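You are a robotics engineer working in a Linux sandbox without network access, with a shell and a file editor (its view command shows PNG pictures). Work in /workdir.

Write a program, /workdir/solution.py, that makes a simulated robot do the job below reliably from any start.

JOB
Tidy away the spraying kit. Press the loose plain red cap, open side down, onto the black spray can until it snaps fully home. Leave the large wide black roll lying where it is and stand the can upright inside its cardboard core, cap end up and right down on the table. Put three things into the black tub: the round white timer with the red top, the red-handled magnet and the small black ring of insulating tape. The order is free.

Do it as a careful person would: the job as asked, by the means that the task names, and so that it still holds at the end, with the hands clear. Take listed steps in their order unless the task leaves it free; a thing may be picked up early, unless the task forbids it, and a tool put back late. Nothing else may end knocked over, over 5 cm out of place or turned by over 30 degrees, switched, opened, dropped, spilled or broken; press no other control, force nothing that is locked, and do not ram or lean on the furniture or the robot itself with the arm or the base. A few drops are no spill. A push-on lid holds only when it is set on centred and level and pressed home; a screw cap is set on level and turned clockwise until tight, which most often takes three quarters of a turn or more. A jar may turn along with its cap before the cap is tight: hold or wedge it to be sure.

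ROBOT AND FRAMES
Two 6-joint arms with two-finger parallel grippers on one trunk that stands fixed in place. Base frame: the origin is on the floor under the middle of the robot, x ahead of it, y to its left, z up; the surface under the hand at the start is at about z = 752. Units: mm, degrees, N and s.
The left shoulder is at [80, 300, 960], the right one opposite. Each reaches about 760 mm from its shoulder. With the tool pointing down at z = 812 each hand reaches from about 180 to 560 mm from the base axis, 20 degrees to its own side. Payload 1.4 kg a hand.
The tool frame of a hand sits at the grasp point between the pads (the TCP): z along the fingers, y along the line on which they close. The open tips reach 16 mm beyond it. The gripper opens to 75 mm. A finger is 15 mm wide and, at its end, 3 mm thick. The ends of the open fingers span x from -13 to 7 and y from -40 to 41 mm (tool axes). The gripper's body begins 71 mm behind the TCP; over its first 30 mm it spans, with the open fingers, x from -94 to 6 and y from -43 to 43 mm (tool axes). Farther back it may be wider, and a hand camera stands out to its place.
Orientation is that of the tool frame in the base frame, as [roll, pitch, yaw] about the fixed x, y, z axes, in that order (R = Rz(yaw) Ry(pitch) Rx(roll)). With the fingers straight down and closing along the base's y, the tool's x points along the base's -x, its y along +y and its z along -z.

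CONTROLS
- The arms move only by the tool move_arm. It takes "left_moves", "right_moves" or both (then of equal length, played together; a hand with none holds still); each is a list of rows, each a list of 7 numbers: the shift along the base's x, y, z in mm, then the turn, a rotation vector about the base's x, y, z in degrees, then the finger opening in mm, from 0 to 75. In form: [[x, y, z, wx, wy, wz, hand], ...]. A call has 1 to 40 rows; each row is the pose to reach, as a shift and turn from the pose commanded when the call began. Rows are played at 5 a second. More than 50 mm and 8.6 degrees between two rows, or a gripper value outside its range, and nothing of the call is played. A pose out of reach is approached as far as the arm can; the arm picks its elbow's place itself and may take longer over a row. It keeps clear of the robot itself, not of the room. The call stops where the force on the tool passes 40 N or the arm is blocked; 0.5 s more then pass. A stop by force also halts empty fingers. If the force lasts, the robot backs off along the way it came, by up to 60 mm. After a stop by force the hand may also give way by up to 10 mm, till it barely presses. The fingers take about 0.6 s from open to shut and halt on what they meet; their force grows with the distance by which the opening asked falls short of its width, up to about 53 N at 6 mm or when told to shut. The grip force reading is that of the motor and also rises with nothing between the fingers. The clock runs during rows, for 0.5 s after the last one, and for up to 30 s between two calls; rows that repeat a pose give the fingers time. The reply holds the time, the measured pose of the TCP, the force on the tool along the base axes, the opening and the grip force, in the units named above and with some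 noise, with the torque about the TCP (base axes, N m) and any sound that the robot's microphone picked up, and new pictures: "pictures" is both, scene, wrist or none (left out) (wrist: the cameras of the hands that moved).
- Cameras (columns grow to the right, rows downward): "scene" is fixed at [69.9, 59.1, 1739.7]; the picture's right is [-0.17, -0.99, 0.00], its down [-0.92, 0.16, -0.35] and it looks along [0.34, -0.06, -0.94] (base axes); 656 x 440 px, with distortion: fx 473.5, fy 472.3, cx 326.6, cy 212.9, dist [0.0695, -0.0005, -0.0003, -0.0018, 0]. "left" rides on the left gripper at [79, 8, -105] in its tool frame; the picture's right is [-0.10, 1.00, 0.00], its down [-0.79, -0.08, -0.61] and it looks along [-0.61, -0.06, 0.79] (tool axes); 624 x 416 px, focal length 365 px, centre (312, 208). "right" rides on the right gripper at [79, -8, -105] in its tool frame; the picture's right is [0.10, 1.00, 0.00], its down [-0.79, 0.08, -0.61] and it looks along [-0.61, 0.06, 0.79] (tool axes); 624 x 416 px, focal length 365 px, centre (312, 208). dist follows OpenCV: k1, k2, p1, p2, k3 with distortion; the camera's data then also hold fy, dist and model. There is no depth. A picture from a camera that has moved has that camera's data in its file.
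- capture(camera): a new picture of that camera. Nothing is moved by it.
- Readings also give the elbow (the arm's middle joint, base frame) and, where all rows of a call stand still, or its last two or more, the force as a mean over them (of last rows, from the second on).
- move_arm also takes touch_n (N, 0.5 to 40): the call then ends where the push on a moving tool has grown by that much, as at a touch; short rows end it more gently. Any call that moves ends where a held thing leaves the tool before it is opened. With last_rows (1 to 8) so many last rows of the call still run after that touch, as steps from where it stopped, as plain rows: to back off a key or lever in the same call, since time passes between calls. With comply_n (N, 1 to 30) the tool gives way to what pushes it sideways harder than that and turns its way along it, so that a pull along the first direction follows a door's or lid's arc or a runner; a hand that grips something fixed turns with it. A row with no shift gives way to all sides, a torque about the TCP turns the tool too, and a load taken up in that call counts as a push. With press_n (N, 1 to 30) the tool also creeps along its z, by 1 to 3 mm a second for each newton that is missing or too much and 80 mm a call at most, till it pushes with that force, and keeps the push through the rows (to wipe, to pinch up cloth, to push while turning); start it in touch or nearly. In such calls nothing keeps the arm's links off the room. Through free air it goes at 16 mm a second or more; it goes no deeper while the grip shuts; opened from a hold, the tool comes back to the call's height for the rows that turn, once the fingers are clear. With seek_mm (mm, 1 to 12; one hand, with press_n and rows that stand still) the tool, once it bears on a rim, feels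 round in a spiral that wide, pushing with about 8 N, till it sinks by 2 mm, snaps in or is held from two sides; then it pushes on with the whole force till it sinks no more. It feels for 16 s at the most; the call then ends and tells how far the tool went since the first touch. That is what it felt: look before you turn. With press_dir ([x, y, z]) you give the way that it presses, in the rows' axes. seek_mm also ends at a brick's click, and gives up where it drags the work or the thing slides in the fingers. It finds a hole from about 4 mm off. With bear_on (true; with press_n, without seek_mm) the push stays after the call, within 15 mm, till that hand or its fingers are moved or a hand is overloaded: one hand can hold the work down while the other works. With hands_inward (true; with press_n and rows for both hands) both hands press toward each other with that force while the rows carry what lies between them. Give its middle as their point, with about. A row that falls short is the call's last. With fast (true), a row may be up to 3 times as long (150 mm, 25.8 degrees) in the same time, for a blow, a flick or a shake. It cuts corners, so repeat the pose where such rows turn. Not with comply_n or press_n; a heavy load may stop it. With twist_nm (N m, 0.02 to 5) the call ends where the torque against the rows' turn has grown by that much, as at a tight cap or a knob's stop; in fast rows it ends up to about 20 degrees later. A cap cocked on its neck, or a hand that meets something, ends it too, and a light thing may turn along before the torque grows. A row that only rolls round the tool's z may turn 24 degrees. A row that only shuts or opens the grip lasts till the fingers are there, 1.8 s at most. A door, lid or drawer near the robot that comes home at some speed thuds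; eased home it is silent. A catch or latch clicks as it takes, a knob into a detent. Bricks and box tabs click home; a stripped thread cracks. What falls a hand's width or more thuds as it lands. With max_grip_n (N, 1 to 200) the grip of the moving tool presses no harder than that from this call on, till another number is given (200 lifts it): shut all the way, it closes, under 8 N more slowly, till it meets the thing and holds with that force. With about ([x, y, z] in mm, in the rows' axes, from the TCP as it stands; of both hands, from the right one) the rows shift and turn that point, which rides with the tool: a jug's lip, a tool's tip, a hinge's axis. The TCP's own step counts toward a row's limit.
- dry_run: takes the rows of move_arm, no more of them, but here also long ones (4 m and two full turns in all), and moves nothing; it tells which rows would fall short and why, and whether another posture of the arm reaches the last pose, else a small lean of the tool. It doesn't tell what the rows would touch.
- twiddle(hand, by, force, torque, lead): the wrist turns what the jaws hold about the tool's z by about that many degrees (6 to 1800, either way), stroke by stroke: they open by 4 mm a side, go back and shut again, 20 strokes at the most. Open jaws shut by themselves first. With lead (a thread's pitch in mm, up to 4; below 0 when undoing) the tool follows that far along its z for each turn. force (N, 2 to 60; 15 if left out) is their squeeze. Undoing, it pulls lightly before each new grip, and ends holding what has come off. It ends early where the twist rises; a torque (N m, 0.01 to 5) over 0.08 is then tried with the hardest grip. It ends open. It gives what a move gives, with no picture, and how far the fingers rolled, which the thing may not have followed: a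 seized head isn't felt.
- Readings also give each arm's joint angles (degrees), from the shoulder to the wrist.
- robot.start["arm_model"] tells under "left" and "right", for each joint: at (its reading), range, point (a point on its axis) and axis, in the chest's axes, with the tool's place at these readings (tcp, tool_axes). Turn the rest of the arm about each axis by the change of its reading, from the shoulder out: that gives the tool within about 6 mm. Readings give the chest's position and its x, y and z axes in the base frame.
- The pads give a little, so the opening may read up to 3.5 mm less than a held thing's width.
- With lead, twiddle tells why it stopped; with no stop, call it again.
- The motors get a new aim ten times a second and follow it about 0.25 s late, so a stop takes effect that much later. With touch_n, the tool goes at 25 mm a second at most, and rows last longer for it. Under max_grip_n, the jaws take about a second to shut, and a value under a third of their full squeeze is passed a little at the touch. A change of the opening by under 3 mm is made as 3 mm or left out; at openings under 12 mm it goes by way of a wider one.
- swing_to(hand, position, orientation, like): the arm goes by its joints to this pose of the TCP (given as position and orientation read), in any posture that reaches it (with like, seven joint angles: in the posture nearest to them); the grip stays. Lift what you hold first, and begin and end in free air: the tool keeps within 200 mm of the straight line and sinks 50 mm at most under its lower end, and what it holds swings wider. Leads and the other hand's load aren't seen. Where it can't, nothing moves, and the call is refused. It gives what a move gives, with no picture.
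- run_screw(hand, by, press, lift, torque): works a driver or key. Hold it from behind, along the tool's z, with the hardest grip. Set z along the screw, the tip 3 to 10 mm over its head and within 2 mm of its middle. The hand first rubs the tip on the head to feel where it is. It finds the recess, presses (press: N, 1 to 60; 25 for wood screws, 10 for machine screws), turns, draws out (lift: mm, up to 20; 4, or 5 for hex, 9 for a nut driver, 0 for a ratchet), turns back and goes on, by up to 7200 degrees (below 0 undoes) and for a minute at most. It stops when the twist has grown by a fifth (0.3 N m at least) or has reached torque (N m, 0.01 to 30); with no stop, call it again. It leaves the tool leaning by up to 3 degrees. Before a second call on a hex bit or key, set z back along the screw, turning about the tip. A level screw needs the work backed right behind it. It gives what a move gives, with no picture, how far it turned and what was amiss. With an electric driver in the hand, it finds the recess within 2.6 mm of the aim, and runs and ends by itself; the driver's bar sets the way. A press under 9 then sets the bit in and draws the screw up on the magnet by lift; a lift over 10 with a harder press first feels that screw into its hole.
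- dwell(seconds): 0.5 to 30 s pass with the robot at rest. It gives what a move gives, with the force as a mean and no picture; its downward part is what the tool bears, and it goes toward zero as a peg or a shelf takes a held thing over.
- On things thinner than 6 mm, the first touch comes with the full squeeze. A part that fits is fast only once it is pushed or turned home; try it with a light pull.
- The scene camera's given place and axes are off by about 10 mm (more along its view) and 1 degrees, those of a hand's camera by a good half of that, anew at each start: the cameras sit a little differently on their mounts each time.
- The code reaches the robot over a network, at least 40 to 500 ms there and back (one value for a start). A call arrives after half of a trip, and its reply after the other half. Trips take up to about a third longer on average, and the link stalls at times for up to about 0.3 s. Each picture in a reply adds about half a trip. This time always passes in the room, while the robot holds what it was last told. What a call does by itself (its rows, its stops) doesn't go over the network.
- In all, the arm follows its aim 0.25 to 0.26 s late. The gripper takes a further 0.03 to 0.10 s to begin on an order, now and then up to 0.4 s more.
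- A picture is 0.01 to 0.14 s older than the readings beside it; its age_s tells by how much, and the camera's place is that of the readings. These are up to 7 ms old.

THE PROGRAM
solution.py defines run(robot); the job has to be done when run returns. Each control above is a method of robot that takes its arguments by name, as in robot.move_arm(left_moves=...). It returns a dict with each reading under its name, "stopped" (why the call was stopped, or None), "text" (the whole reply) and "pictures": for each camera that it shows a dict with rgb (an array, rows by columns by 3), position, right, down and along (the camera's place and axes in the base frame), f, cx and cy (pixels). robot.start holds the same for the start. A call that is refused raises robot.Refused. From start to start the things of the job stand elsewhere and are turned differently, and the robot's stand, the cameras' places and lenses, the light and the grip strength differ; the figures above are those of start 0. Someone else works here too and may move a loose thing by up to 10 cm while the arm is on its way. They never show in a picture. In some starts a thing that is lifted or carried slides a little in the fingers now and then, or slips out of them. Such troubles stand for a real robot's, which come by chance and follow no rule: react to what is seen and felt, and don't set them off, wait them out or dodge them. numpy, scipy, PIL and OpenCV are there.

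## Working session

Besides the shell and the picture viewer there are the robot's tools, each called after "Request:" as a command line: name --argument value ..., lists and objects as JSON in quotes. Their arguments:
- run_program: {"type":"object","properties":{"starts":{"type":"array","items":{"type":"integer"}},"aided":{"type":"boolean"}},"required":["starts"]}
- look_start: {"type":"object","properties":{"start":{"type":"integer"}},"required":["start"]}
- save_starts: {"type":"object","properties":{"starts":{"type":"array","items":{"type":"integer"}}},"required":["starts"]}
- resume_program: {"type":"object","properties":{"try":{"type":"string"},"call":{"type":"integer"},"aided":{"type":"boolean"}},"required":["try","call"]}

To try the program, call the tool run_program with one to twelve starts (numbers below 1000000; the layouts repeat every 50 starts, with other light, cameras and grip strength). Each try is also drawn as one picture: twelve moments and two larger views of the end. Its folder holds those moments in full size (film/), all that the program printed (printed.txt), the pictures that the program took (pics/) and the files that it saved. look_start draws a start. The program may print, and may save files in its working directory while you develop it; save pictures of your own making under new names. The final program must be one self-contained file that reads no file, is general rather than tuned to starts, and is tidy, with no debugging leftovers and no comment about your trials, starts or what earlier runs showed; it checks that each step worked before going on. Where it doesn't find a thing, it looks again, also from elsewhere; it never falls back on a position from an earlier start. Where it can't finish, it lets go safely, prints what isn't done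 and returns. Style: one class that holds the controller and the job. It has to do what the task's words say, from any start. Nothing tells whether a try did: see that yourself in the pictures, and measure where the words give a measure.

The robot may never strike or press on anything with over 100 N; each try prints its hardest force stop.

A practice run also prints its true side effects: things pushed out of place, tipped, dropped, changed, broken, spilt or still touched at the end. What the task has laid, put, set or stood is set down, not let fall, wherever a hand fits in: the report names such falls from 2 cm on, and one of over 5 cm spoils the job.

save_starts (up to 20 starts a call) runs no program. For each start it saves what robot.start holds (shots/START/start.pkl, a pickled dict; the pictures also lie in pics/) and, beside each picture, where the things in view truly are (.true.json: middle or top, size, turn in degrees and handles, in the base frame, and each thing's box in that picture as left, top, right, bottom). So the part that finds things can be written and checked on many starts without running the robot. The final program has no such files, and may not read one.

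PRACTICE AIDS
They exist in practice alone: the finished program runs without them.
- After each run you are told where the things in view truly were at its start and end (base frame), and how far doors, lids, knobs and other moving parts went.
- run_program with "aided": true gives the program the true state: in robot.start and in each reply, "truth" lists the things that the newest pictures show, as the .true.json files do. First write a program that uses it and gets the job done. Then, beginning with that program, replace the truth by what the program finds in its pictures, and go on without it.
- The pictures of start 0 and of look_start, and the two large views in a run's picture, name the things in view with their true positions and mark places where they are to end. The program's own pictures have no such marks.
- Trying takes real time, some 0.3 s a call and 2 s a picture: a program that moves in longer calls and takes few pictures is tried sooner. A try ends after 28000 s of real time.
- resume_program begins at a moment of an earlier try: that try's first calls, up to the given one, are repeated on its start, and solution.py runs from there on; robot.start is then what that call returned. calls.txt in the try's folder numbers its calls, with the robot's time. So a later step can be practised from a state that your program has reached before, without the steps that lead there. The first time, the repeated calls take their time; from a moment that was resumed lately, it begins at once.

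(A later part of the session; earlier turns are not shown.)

```bash
cd /workdir && cat build.sh && cat src/p1.py
```

```text
#!/bin/bash
# build.sh [extra files]: concatenates the parts into solution.py
cd /workdir; cat src/p1.py src/p2.py src/p3.py "$@" > solution.py; python -c "import solution"
"""Tidy away the spraying kit.

The things are found by fitting their outlines to the pictures. The same fits tell how far the
cameras and hands are from where the robot reads them. Each move is planned against a model of the
hands and the things, and is checked in a new picture afterwards.

Units are mm, degrees and N. A pose is a 4 x 4 matrix, and a thing's origin is the middle of its foot.
"""

import contextlib
import itertools
import math
from collections import Counter
from types import SimpleNamespace as Record

import cv2
import numpy as np

TABLE = 750.0
SIDE = {"left": 1, "right": -1}


# ---------------------------------------------------------------------------------------- poses

def pose(position=(0, 0, 0), turn=(0, 0, 0)):
    """The pose with this position and rotation vector."""
    result = np.eye(4)
    result[:3, :3] = cv2.Rodrigues(np.radians(np.asarray(turn, float)))[0]
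    result[:3, 3] = position
    return result


def nudge(six):
    return pose(six[:3], six[3:])


def parts(frame):
    """Position and rotation vector of a pose: the reverse of nudge."""
    return np.concatenate([frame[:3, 3], np.degrees(cv2.Rodrigues(frame[:3, :3])[0][:, 0])])


def inverse(frame):
    result = np.eye(4)
    result[:3, :3] = frame[:3, :3].T
    result[:3, 3] = -frame[:3, 3] @ frame[:3, :3]
    return result


def carry(frame, points):
    return points @ frame[:3, :3].T + frame[:3, 3]


def shifted(frame, shift):
    result = frame.copy()
    result[:3, 3] += shift
    return result


def raised(frame, height):
    return shifted(frame, (0, 0, height))


def yawed(position, yaw):
    return pose(position, (0, 0, yaw))


def yaw_of(frame):
    """The heading of a pose, read from its y axis."""
    return math.degrees(math.atan2(-frame[0, 1], frame[1, 1]))


def leaning(position, heading, tilt):
    """A tool pose whose fingers close level and lean from straight down toward the heading."""
    return yawed(position, heading) @ pose(turn=(0, 180 - tilt, 0))


def apart(one, other):
    return float(np.linalg.norm(one[:3, 3] - other[:3, 3]))


def adjoint(frame):
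    """Turns a nudge in the axes of frame into the same nudge in its parent's axes."""
    rotation = frame[:3, :3]
    lever = np.cross(frame[:3, 3], rotation.T).T * math.pi / 180
    return np.block([[rotation, lever], [np.zeros((3, 3)), rotation]])


def tidy_pose(position, axes):
    """The pose nearest to three rounded axes."""
    left, _, right = np.linalg.svd(np.array(axes, float).T)
    result = pose(position)
    result[:3, :3] = left @ right
    return result


# ----------------------------------------------------------------------------------------- arms

LINKS = np.array([(60, 0, 960), (20, 0, 0), (0, 0, 264), (-60, 0, 245), (0, 0, 74), (0, 0, 0)], float)
REST = np.array([0, 0, 0, 0, 90, 0])
TOOL = np.array([43.9, 0, 166.4])
JOINT_LOW = np.array([-148, -88, 14, -88, 2, -118])
JOINT_HIGH = np.array([173, 118, 175, 88, 178, 118])
JOINT_STIFFNESS = np.array([80, 80, 80, 10, 10, 10]) * 1000  # N mm per radian

# What lies between an arm's readings and the truth: joint offsets, sag of joints 2 to 5 for each
# 100 mm of overhang, a nudge of the arm's foot and a shift of the tool.
ARM_MEAN = np.array([0, 0, 0, 0, 0, 0, 0.05, 0, 0.3, 0.3, 0, 0, 0, 0, -0.8, 0, 0, 0, 0])
ARM_SPREAD = np.array([0.8, 0.6, 0.6, 3, 3, 3, 0.15, 0.15, 0.3, 0.3, 10, 10, 10, 0.3, 0.4, 0.1, 1.5, 1.5, 1.5])


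def joint_axes(hand):
    side = SIDE[hand]
    return np.array([(0, 0, -side), (0, 1, 0), (0, 1, 0), (0, 1, 0), (-side, 0, 0), (0, 0, -side)], float)


def arm_foot(hand):
    return np.array([60, 300.0 * SIDE[hand], 960])


def stand_gap(points):
    """How far points are from the plate that the arms stand on, and from the arms' feet."""
    x, y, z = points[:, 0], np.abs(points[:, 1]), points[:, 2]
    beyond = np.maximum([(x - 162, y - 434, z - 862), (np.hypot(x - 60, y - 300) - 68, 0 * y, z - 1010)], 0)
    return np.linalg.norm(beyond, axis=1).min(0)


def behind_stand(points, eye):
    """Which points the stand's plate hides from an eye above it."""
    share = (855 - points[:, 2:]) / np.maximum(eye[2] - points[:, 2:], 1)
    return (0 < share[:, 0]) & (share[:, 0] < 1) & (stand_gap(points + share * (eye - points)) < 2)


def bearing(hand, point):
    """The heading from an arm's foot to a point."""
    x, y = point[:2] - arm_foot(hand)[:2]
    return math.degrees(math.atan2(y, x))


def joint_frames(hand, joints):
    """The frames of the six joints and, last, that of the tool."""
    frames = [pose((0, 300 * SIDE[hand], 0))]
    for link, axis, angle in zip(LINKS, joint_axes(hand), joints - REST):
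        frames.append(frames[-1] @ pose(link, axis * angle))
    return frames[1:] + [frames[-1] @ pose(TOOL)]


def solve_joints(hand, tool):
    """The joint angles for a tool pose, elbow up. Out of reach, the elbow gets a value below its range."""
    side = SIDE[hand]
    x, y, z = tool[:3, 3] - tool[:3, :3] @ TOOL - arm_foot(hand)
    swing = math.atan2(y, x)
    cos, sin = math.cos(swing), math.sin(swing)
    ahead, across, up = np.array([(cos, sin, 0), (-sin, cos, 0), (0, 0, 1)]) @ tool[:3, :3]
    pitch = math.atan2(ahead[2], up[2]) % math.tau
    sway, roll = math.asin(max(-1, min(1, -across[2]))), math.atan2(across[0], across[1])
    out, height = math.hypot(x, y) - 20 - 74 * math.sin(pitch), z - 74 * math.cos(pitch)
    upper, fore = 264, math.hypot(60, 245)
    cosine = (out ** 2 + height ** 2 - upper ** 2 - fore ** 2) / (2 * upper * fore)
    bend = math.acos(max(-1, cosine)) if cosine <= 1 else 1 - cosine
    shoulder = math.atan2(out, height) - math.atan2(fore * math.sin(bend), upper + fore * math.cos(bend))
    elbow = bend + math.atan2(60, 245)
    return np.degrees([-side * swing, shoulder, elbow, pitch - shoulder - elbow,
                       math.pi / 2 - side * sway, -side * roll])


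def joint_room(joints):
    """How far the joints are from the ends of their ranges. For the elbow, the reach that is left counts."""
    rooms = np.minimum(joints - JOINT_LOW, JOINT_HIGH - joints)
    bend = joints[2] - JOINT_LOW[2]
    rooms[2] = min(rooms[2], bend * abs(bend) / 51 - 7)
    return float(rooms.min())


def tamed(joints):
    """The nearest posture within the joints' ranges in which the elbow can't snap through."""
    lack = max(0, 29 - joints[2])
    return np.clip(joints + lack * np.array([0, -0.49, 1, -0.51, 0, 0]), JOINT_LOW + 1, JOINT_HIGH - 1)


def overhangs(joints):
    """How far the arm's weight hangs out from joints 2 to 5, in units of 100 mm."""
    _, shoulder, elbow, wrist, sway, _ = np.radians(joints)
    pitch = shoulder + elbow + wrist
    hand_out = (74 + 70 * math.sin(sway)) * math.sin(pitch)
    fore_out = hand_out + 245 * math.sin(shoulder + elbow) - 60 * math.cos(shoulder + elbow)
    return np.array([fore_out + 264 * math.sin(shoulder), fore_out, hand_out, -70 * math.cos(sway) * math.cos(pitch)]) / 100


def joint_errors(joints, errors):
    """Offset and sag of each joint in this posture."""
    return errors[:6] + np.concatenate([[0], errors[6:10] * overhangs(joints), [0]])


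def joint_stick(joints):
    """How far friction holds each joint back from its aim."""
    return np.array([0.22, *np.maximum(0.15 * overhangs(joints)[:2], 0.3), 0.27, 0.25, 0.25])


def joint_give(hand, joints):
    """How far each joint's aim has to be ahead for the tool to bear one newton."""
    *frames, tool = joint_frames(hand, joints)
    levers = [np.cross(frame[:3, :3] @ axis, (tool - frame)[:3, 3])[2] for frame, axis in zip(frames, joint_axes(hand))]
    return np.degrees(levers / JOINT_STIFFNESS)


def foot_error(hand, errors):
    return pose(arm_foot(hand)) @ nudge(errors[10:16]) @ pose(-arm_foot(hand))


def true_tool(hand, joints, errors):
    """Where the tool is when the joints read these angles."""
    tool = joint_frames(hand, joints + joint_errors(joints, errors))[-1]
    return foot_error(hand, errors) @ tool @ pose(errors[16:])


def read_joints(hand, tool, errors):
    """What the joints read when the tool is at this pose."""
    joints = solve_joints(hand, inverse(foot_error(hand, errors)) @ tool @ pose(-errors[16:]))
    return joints - joint_errors(joints - errors[:6], errors)


# --------------------------------------------------------------------------------------- shapes

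# An edge is known by what lies on its inner side. A faint one helps a fit, but need not show.
RED, DARK, LIGHT, WHITE, ANY, FAINT, NONE = range(7)


def make_shape(profile, core=(0, 0), gap=3.0):
    """A profile of (radius, height, outline up to the next point, ring edge) swept round a rectangle."""
    table = np.array(profile, float)
    corners = table[:, :2]
    radius, height = corners.max(0)
    solid = np.zeros((680, 240), np.uint8)
    closed = corners if corners[-1, 1] == 0 else np.vstack([corners, (0, 0)])
    cv2.fillPoly(solid, [np.round((closed + (0, 60)) * 2).astype(np.int32)], 1)
    shadow = np.maximum.accumulate(solid[::-1])[::-1]

    def distances(mask):
        outside, inside = (cv2.distanceTransform(m, cv2.DIST_L2, cv2.DIST_MASK_PRECISE) for m in (1 - mask, mask))
        return (outside - inside) / 2

    count = 4 * max(4, round(math.pi * radius / 2 / gap))
    angles = (np.arange(count) + 0.5) * math.tau / count
    normals = np.column_stack([np.cos(angles), np.sin(angles)])
    centres = np.sign(normals) * core
    for axis, sign in itertools.product((0, 1), (-1, 1)):
        normal, along = np.eye(2)[axis] * sign, np.eye(2)[1 - axis]
        steps = np.linspace(-1, 1, int(2 * core[1 - axis] / gap))[:, None]
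        centres = np.vstack([centres, (normal + steps * along) * core])
        normals = np.vstack([normals, normal + 0 * steps])
    shape = Record(corners=corners, outlines=table[:, 2].astype(int), rings=table[:, 3].astype(int),
                   core=np.array(core, float), gap=gap, radius=radius, height=height, arc=count,
                   centres=centres, normals=normals, solid=distances(solid), shadow=distances(shadow),
                   reach=radius + math.hypot(*core))
    levels = np.linspace(0, height, int(height / 16) + 2)
    widths = [(solid[int(2 * level) + 120 - (level > 0)].nonzero()[0].max()) / 2 for level in levels]
    shape.skin = np.vstack([ring_points(shape, width, level)[::3] for width, level in zip(widths, levels)])
    return shape


def ring_points(shape, radius, height):
    return np.column_stack([shape.centres + shape.normals * radius, np.full(len(shape.normals), height)])


def distance(shape, field, points):
    """Signed distance from points, in the shape's axes, to its solid or to its shadow from above."""
    x = np.maximum(np.abs(points[..., 0]) - shape.core[0], 0)
    y = np.maximum(np.abs(points[..., 1]) - shape.core[1], 0)
    column = np.minimum(2 * np.sqrt(x * x + y * y), field.shape[1] - 1)
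    row = np.clip(2 * points[..., 2] + 120, 0, field.shape[0] - 1)
    return field[row.astype(int), column.astype(int)]


def hides(shape, points, eye):
    """Which points the shape hides from the eye."""
    rays = eye - points
    lengths = np.linalg.norm(rays, axis=1, keepdims=True)
    rays = rays / lengths
    span = math.hypot(shape.height / 2, shape.reach)
    nearest = (((0, 0, shape.height / 2) - points) * rays).sum(1, keepdims=True)
    first, last = np.maximum(nearest - span, 0.8), np.minimum(nearest + span, lengths)
    steps = first + np.maximum(last - first, 0) * np.linspace(0, 1, 70) ** 1.5
    return (distance(shape, shape.solid, points[:, None] + rays[:, None] * steps[..., None]) < -1.1).any(1)


def make_edges(groups):
    """Joins groups of (points, tangents, inward directions, kind)."""
    groups = [(p, np.broadcast_to(t, p.shape), np.broadcast_to(i, p.shape), np.full(len(p), k))
              for p, t, i, k in groups if k != NONE]
    return Record(**dict(zip(("points", "tangents", "inward", "kinds"), map(np.concatenate, zip(*groups)))))


def some_edges(edges, chosen):
    return Record(**{key: values[chosen] for key, values in vars(edges).items()})


def shape_edges(shape, eye):
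    """The outline and the ring edges that a shape shows to an eye."""
    spans = np.diff(shape.corners, axis=0)
    lengths = np.linalg.norm(spans, axis=1)
    slopes = spans / lengths[:, None]
    eye_out = ((eye[:2] - shape.centres) * shape.normals).sum(1)
    facing = [rise * (eye_out - r) - run * (eye[2] - z) for (r, z), (run, rise) in zip(shape.corners, slopes)]
    nowhere = np.zeros(len(eye_out), bool)
    fronts = [nowhere] + [f > 0 for f in facing] + [nowhere]
    normals = np.column_stack([shape.normals, 0 * eye_out])
    tangents, up = np.cross((0, 0, 1), normals), np.array([0, 0, 1])
    groups = []
    for i, (r, z) in enumerate(shape.corners):
        if r == 0:
            continue
        thinned = np.arange(len(normals)) % (1 if shape.core.any() else max(1, int(0.7 * shape.radius / r))) == 0
        before, after, onward = fronts[i], fronts[i + 1], slopes[i % len(slopes)]
        for chosen, kind, (run, rise) in ((before & ~after, shape.outlines[i - 1], -slopes[i - 1]),
                                          (after & ~before, shape.outlines[i], onward),
                                          (before & after, shape.rings[i], onward)):
            chosen = chosen & thinned
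            groups.append((ring_points(shape, r, z)[chosen], tangents[chosen], normals[chosen] * run + up * rise, kind))
    for i, (run, rise) in enumerate(slopes):
        count = int(lengths[i] / shape.gap + 0.5)
        here, beside = facing[i][:shape.arc], np.roll(facing[i][:shape.arc], -1)
        for j in np.nonzero((here * beside < 0) & (rise > 0.05))[0]:
            share = here[j] / (here[j] - beside[j])
            normal = normals[j] * (1 - share) + normals[(j + 1) % shape.arc] * share
            normal /= np.linalg.norm(normal)
            r, z = (shape.corners[i] + spans[i] * (np.arange(count)[:, None] + 0.5) / max(count, 1)).T
            points = np.append(shape.centres[j], 0) + np.outer(r, normal) + np.outer(z, up)
            groups.append((points, normal * run + up * rise, up * run - normal * rise, shape.outlines[i]))
    edges = make_edges(groups)
    edges = some_edges(edges, ~hides(shape, edges.points, eye))
    if shape.core.any() or WHITE in edges.kinds:
        # White tells only against the thing itself, and black only against something else.
        backed = hides(shape, edges.points, 4 * edges.points - 3 * eye)
        edges.kinds[(edges.kinds == WHITE) & ~backed] = ANY
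        edges = some_edges(edges, (edges.kinds != DARK) | ~backed)
    return edges


CAP_SEAT = 147.0
TUB_FLOOR = 3.0
CAP_PROFILE = [(32.1, 0, RED, RED), (31.7, 46.8, RED, NONE), (30.6, 49.5, RED, NONE), (28.2, 51, RED, NONE),
               (0, 51, RED, NONE)]
CAN_TOP = [(32.2, 128, ANY, NONE), (32.2, 140.5, ANY, NONE), (31.3, 145.5, ANY, ANY), (24.9, 158.1, ANY, NONE),
           (15.7, 164.4, NONE, NONE), (15.5, 167, NONE, NONE), (7.4, 167, WHITE, NONE), (7, 179, WHITE, WHITE),
           (0, 179, WHITE, NONE)]
SHAPES = {
    "cap": make_shape(CAP_PROFILE),
    # The can's sides help to find it, but the label on them would mislead a close fit.
    "whole can": make_shape([(31.8, 0, ANY, NONE)] + CAN_TOP),
    "can": make_shape([(31.8, 0, ANY, NONE), (32.2, 10, NONE, NONE)] + CAN_TOP),
    "capped can": make_shape([(31.8, 0, FAINT, NONE)] + [(r, CAP_SEAT + z, *kinds) for r, z, *kinds in CAP_PROFILE]),
    "roll": make_shape([(57.05, 0, DARK, NONE), (57.05, 48, DARK, NONE), (41.2, 48, NONE, LIGHT),
                        (38.1, 48, NONE, NONE), (38.1, 0, NONE, NONE)]),
    "tape": make_shape([(30.65, 0, DARK, NONE), (30.65, 19, DARK, NONE), (20.6, 19, NONE, LIGHT),
                        (18.5, 19, NONE, NONE), (18.5, 0, NONE, NONE)]),
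    "timer": make_shape([(31, 0, NONE, NONE), (31, 34, NONE, NONE), (30.5, 50.1, RED, RED), (27.8, 56.9, RED, NONE),
                         (19.9, 60.9, RED, NONE), (0, 62, RED, NONE)]),
    "magnet": make_shape([(20.6, 0, FAINT, NONE), (20.9, 9.5, FAINT, NONE), (6.7, 12.5, RED, RED), (6.5, 22.4, RED, NONE),
                          (11.4, 37, RED, NONE), (12.4, 62, RED, NONE), (8, 71, RED, NONE), (0, 71, RED, NONE)], gap=2),
    "tub": make_shape([(8.8, 0, DARK, NONE), (20.7, 79.3, DARK, NONE), (22.1, 80.1, DARK, NONE), (21.7, 85, DARK, NONE),
                       (17.5, 85, NONE, NONE), (6, TUB_FLOOR, NONE, NONE), (0, TUB_FLOOR, NONE, NONE)],
                      core=(67, 39.5), gap=5),
}


# ---------------------------------------------------------------------------------------- hands

def box(xs, ys, zs):
    return list(itertools.product(xs, ys, zs))


def hand_pieces(hand, opening):
    """Convex pieces of the fingers and the gripper's body, in the tool's axes."""
    pieces = []
    for side in (-1, 1):
        finger = [[(6, 37.5, 16), (6, 40.5, 16), (-7, 37.5, 17), (6, 44.5, -9), (6, 37.5, -9), (-29, 38.3, -9)],
                  [(6, 44.5, -9), (6, 61, -49), (-29, 38.3, -9), (6, 38, -9)] + box((6, -82), (41, 61), (-68,))]
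        if side < 0:
            finger += [box((6, -60), (0, 61), (-62.4, -70)), box((6, -60), (0, 32), (-62.4, -78))]
        pieces += [(np.array(piece) + (0, (opening - 75) / 2, 0)) * (1, side, 1) for piece in finger]
    pieces.append(np.array(box((-1, -90), (-43, 43), (-69, -90))))
    return [piece * (1, -SIDE[hand], 1) for piece in pieces]


def finger_edges(hand):
    """The edges that the open fingers show to their own camera."""
    lines = [((-1, 1), (6, 40.95, 12), (6, 44.3, -7), (0, -1, 0)),
             ((-1, 1), (6, 46.75, -15), (6, 58.85, -44), (0, -1, 0)),
             ((-1, 1), (-8.4, 37.2, 13), (-45.9, 39.4, -28), (0, 1, 0)),
             ((-1, 1), (6, 38.2, 16), (6, 38.7, 16), (0, 0, -1)),
             ((-1,), (6, 60.8, -55), (6, 60.8, -65), (0, -1, 0)),
             ((1,), (2.5, 60.8, -61.8), (-24, 60.8, -61.8), (0, -1, 0)),
             ((-1,), (6, 25, -62.45), (6, 8, -62.45), (0, 0, -1)),
             ((1,), (-1.45, 2, -69), (-1.45, 16, -69), (0, 0, -1))]
    groups = []
    for sides, first, last, inward in lines:
        for side in sides:
            mirror = np.array([1, -side * SIDE[hand], 1])
            points = np.linspace(first, last, max(2, int(math.dist(first, last) / 2.5))) * mirror
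            groups.append((points, (points[-1] - points[0]) / math.dist(first, last), inward * mirror, DARK))
    return make_edges(groups)


def camera_mount(hand):
    """The hand camera's pose in the tool's axes, as drawn."""
    side = SIDE[hand]
    axes = [(-0.098 * side, 0.995, 0), (-0.787, -0.077 * side, -0.612), (-0.609, -0.06 * side, 0.791)]
    return tidy_pose((79, 8 * side, -105), axes)


def hand_balls(hand, opening, mount):
    """Balls (x, y, z, radius) that cover the hand, its camera and its wrist, in the tool's axes."""
    balls = []
    for z in (15, 11, 6, 0, -7, -15, -24, -34, -44, -54, -62):
        far = np.interp(z, (-54, -43, -28, 13, 16), (-91, -62, -46, -8.4, -5))
        outer = np.interp(z, (-49, -9, 16), (61, 44.5, 40.5))
        for x in np.linspace(6, far, 2 + int((6 - far) / 9)):
            thick = outer if z < -50 else np.interp(x, (far, 6), (max(40.5, outer - 10), outer))
            for y in [thick] + [37.5] * (z > -20 or x in (6, far)):
                balls += [(x, side * (y + (opening - 75) / 2), z, 0) for side in (-1, 1)]
    balls += [(*point, 9) for point in box(np.linspace(-3, -85, 7), np.linspace(-34, 34, 6), (-72,))]
    balls += [(-44, 0, z, 30) for z in range(-100, -200, -15)] + [(-105, 0, -170, 45)]
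    eye = carry(mount, np.array([0, 0, -12.0]))
    balls += [(*point, 6) for point in np.linspace((-15, 0, eye[2] - 5), eye - (0, 0, 5), 14)] + [(*eye, 18)]
    return np.array(balls)


# ------------------------------------------------------------------------------------- pictures

def make_picture(shot, shrink=1):
    """A camera's reply, made ready for fitting."""
    rgb = cv2.resize(np.asarray(shot["rgb"], np.float32), None, fx=1 / shrink, fy=1 / shrink, interpolation=cv2.INTER_AREA)
    white = np.percentile(rgb.mean(2), 90)
    rgb = rgb / white
    grey, redness = rgb.mean(2), rgb[..., 0] - rgb[..., 1:].max(2)
    red = (redness > 0.07) & (redness > 0.22 * rgb[..., 0])
    dark = (grey < 0.5) & (np.ptp(rgb, axis=2) < 0.06 + 0.25 * grey)
    return Record(placed=tidy_pose(shot["position"], [shot["right"], shot["down"], shot["along"]]),
                  focal=np.array([shot["f"], shot.get("fy", shot["f"])]) / shrink, bend=shot.get("dist"),
                  centre=np.array([shot["cx"], shot["cy"]]) / shrink - 0.5, rgb=rgb, free=np.ones(grey.shape, bool),
                  layers=[(redness, red), (-grey, dark), (grey, None), (grey, grey > 0.65)] + [(grey, None)] * 2, slopes={})


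def project(picture, points):
    """Pixels of points that are given in the camera's axes."""
    depth = np.maximum(points[..., 2], 1)
    x, y = np.clip(points[..., 0] / depth, -5, 5), np.clip(points[..., 1] / depth, -5, 5)
    if picture.bend is not None:
        k1, k2, p1, p2, k3 = picture.bend
        r2 = np.minimum(x * x + y * y, 2)
        scale = 1 + r2 * (k1 + r2 * (k2 + r2 * k3))
        x, y = (x * scale + 2 * p1 * x * y + p2 * (r2 + 2 * x * x), y * scale + p1 * (r2 + 2 * y * y) + 2 * p2 * x * y)
    return np.stack([x, y], -1) * picture.focal + picture.centre


def look_up(image, pixels):
    """An image's values at pixels; zero outside."""
    grid = pixels.reshape(-1, pixels.shape[-2], 2).astype(np.float32)
    return cv2.remap(image, grid, None, cv2.INTER_LINEAR).reshape(pixels.shape[:-1] + image.shape[2:])


def in_view(picture, pixels):
    return look_up(picture.free.astype(np.float32), pixels) > 0.99


def cover(picture, points, grow):
    """The mask of the convex hull of points that are given in the camera's axes."""
    mask = np.zeros(picture.free.shape, np.uint8)
    hull = cv2.convexHull(np.round(project(picture, points)).astype(np.int32))
    cv2.fillConvexPoly(mask, hull, 1)
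    cv2.polylines(mask, [hull], True, 1, max(1, int(2 * grow)))
    return mask > 0


def edge_pixels(picture, edges, placed):
    """Pixels and outward normals of the edges of a thing that is placed so before the camera."""
    pixels, along, inner = (project(picture, carry(placed, edges.points + 0.1 * step))
                            for step in (0, edges.tangents, edges.inward))
    normals = (along - pixels)[:, ::-1] * (-1, 1)
    normals /= np.maximum(np.linalg.norm(normals, axis=1, keepdims=True), 1e-9)
    return pixels, normals * np.where(((inner - pixels) * normals).sum(1) > 0, -1, 1)[:, None]


def contrast(picture, pixels, normals, kinds, blur):
    """The slope of each edge's own colour across it and along it, at pixels of shape (..., edges, 2)."""
    height = picture.free.shape[0]
    if blur not in picture.slopes:
        stack = []
        for layer, coloured in picture.layers:
            smooth = cv2.GaussianBlur(layer, (0, 0), blur)
            weight = picture.free.astype(np.float32)
            if coloured is not None:
                weight *= cv2.dilate(coloured.astype(np.uint8), np.ones((5 + 2 * int(blur),) * 2))
            weight[[0, -1]] = 0
            stack.append(np.dstack([cv2.Sobel(smooth, -1, *order, scale=-1 / 8) * weight for order in ((1, 0), (0, 1))]))
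        picture.slopes[blur] = np.vstack(stack)
    rows = np.clip(pixels[..., 1], 0, height - 1) + kinds * height
    slope = look_up(picture.slopes[blur], np.stack([pixels[..., 0], rows], -1))
    across = slope[..., 0] * normals[:, 0] + slope[..., 1] * normals[:, 1]
    along = np.abs(slope[..., 0] * normals[:, 1] - slope[..., 1] * normals[:, 0])
    return np.where(kinds >= ANY, np.abs(across), across), along


def evidence(picture, pixels, normals, kinds, blur, lenience=2.0):
    """From 0 to 1: how well the picture bears out these edges. With little lenience, every kind has to show."""
    across, along = contrast(picture, pixels, normals, kinds, blur)
    strength = np.maximum(across - 1.5 * along, 0) * math.hypot(blur, 1) * np.where(kinds == ANY, 0.6, 1)
    members = (kinds[:, None] == np.unique(kinds)).astype(np.float32)
    counts = members.sum(0)
    means = strength / (strength + 0.02) @ members / counts
    weights = np.minimum(counts, 12) * np.where(np.unique(kinds) == FAINT, 0.15, 1)
    return np.exp(np.log(means + lenience) @ weights / weights.sum()) - lenience


def edge_offsets(picture, pixels, normals, kinds, reach):
    """How far out the nearest fitting step in colour lies from each pixel, and a weight for it."""
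    steps = np.arange(-reach - 1, reach + 2)
    across, along = contrast(picture, pixels + normals * steps[:, None, None], normals, kinds, 0.7)
    middle = across[1:-1]
    peaks = (middle >= across[:-2]) & (middle >= across[2:]) & (middle > along[1:-1])
    best = (np.sqrt(np.abs(middle)) * peaks * np.exp(-0.6 * (steps[1:-1, None] / reach) ** 2)).argmax(0)
    each = np.arange(len(pixels))
    before, peak, after = (across[best + i, each] for i in range(3))
    fine = np.clip(0.5 * (before - after) / np.minimum(before - 2 * peak + after, -1e-9), -0.5, 0.5)
    return steps[best + 1] + fine, np.clip((peak - 0.008) / 0.03, 0, 1) * peaks[best, each]


def pixel_motion(picture, points, placed):
    """How the pixels of points move with a nudge of the thing."""
    pixels = project(picture, carry(placed, points))
    return np.stack([(project(picture, carry(placed @ nudge(step), points)) - pixels) * 100
                     for step in np.eye(6) / 100], -1)


def rough_search(picture, edges, placed, covariance):
    """The nudge that brings the edges onto the picture's, sought along the two least certain ways."""
    pixels, normals = edge_pixels(picture, edges, placed)
    motion, root = pixel_motion(picture, edges.points, placed), np.linalg.cholesky(covariance)
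    _, sizes, ways = np.linalg.svd((motion.mean(0) @ root))
    step = 1.5 if sizes[0] < 8 else 3
    ranges = [np.arange(-count, count + 1) * step / size for size in sizes for count in [int(3.3 * size / step)]]
    grid = np.stack(np.meshgrid(*ranges), -1).reshape(-1, 2)
    nudges = grid @ ways[:2] @ root.T
    moved = pixels + (nudges @ motion.reshape(-1, 6).T).reshape(len(nudges), -1, 2)
    scores = evidence(picture, moved, normals, edges.kinds, 1.2 if step < 2 else 2.4)
    return nudges[(scores - 0.008 * (grid ** 2).sum(1)).argmax()]


def fit_outline(picture, edges_at, expected, covariance):
    """Fits a thing's pose before the camera, from the expected one. None where too little of it is in view."""
    edges = edges_at(expected)
    if len(edges.points) < 12:
        return None
    change, prior = rough_search(picture, edges, expected, covariance), np.linalg.inv(covariance)
    for reach in (7, 5, 3, 2, 2):
        placed = expected @ nudge(change)
        edges = edges_at(placed) if reach > 2 else edges
        if len(edges.points) < 12:
            return None
        pixels, normals = edge_pixels(picture, edges, placed)
        offsets, weights = edge_offsets(picture, pixels, normals, edges.kinds, reach)
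        motion = (pixel_motion(picture, edges.points, placed) * normals[..., None]).sum(1)
        step = np.zeros(6)
        for _ in range(3):
            robust = weights / (1 + ((motion @ step - offsets) / (0.3 * reach)) ** 2) / (0.35 * reach) ** 2
            step = np.linalg.solve(motion.T @ (motion * robust[:, None]) + prior,
                                   motion.T @ (robust * offsets) - prior @ change)
        change = change + step
    # What all edges of one picture have in common is no better known for there being many of them.
    scale = picture.focal[0] / np.linalg.norm(placed[:3, 3])
    common = np.column_stack([motion * (0.4, 0.4, 0.4, 0.7, 0.7, 0.4), 0.8 * normals,
                              np.full(len(offsets), math.hypot(0.3, 0.3 * scale))])
    trust = robust * min(1, 40 / len(offsets)) / (1 + (0.4 * scale) ** 2)
    system = np.column_stack([common, motion, motion @ step - offsets]) * np.sqrt(trust)[:, None]
    reduced = np.linalg.qr(np.vstack([system, np.eye(9, 16)]), mode="r")[9:15, 9:]
    placed = expected @ nudge(change)
    outline = *edge_pixels(picture, edges, placed), edges.kinds
    return Record(placed=placed, rows=reduced[:, :6], misfit=reduced[:, 6], edges=len(offsets),
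                  swell=float(robust @ (offsets - motion @ step) / (robust.sum() + 1e-6)),
                  score=float(evidence(picture, *outline, 1.2)), strict=float(evidence(picture, *outline, 1.2, 0.1)))


def sweep(picture, camera, shape, rests, places):
    """For each place on the table, how well the picture shows the shape there, and in which rest pose."""
    to_camera = inverse(camera)
    scores = np.zeros((len(rests), len(places)))
    tile = 0.15 * np.linalg.norm(places.mean(0) - camera[:3, 3])
    _, tiles = np.unique(np.floor(places[:, :2] / tile), axis=0, return_inverse=True)
    for number in range(tiles.max() + 1):
        chosen = np.nonzero(tiles.ravel() == number)[0]
        middle = places[chosen].mean(0)
        for i, rest in enumerate(rests):
            placed = to_camera @ shifted(rest, middle)
            edges = shape_edges(shape, inverse(placed)[:3, 3])
            strides = 1 + np.bincount(edges.kinds)[edges.kinds] // 36
            edges = some_edges(edges, np.arange(len(strides)) % strides == 0)
            points = carry(placed, edges.points) + ((places[chosen] - middle) @ camera[:3, :3])[:, None]
            normals = edge_pixels(picture, edges, placed)[1]
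            scores[i, chosen] = evidence(picture, project(picture, points), normals, edges.kinds, 1.2, 0.1)
    return scores.max(0), scores.argmax(0)
```

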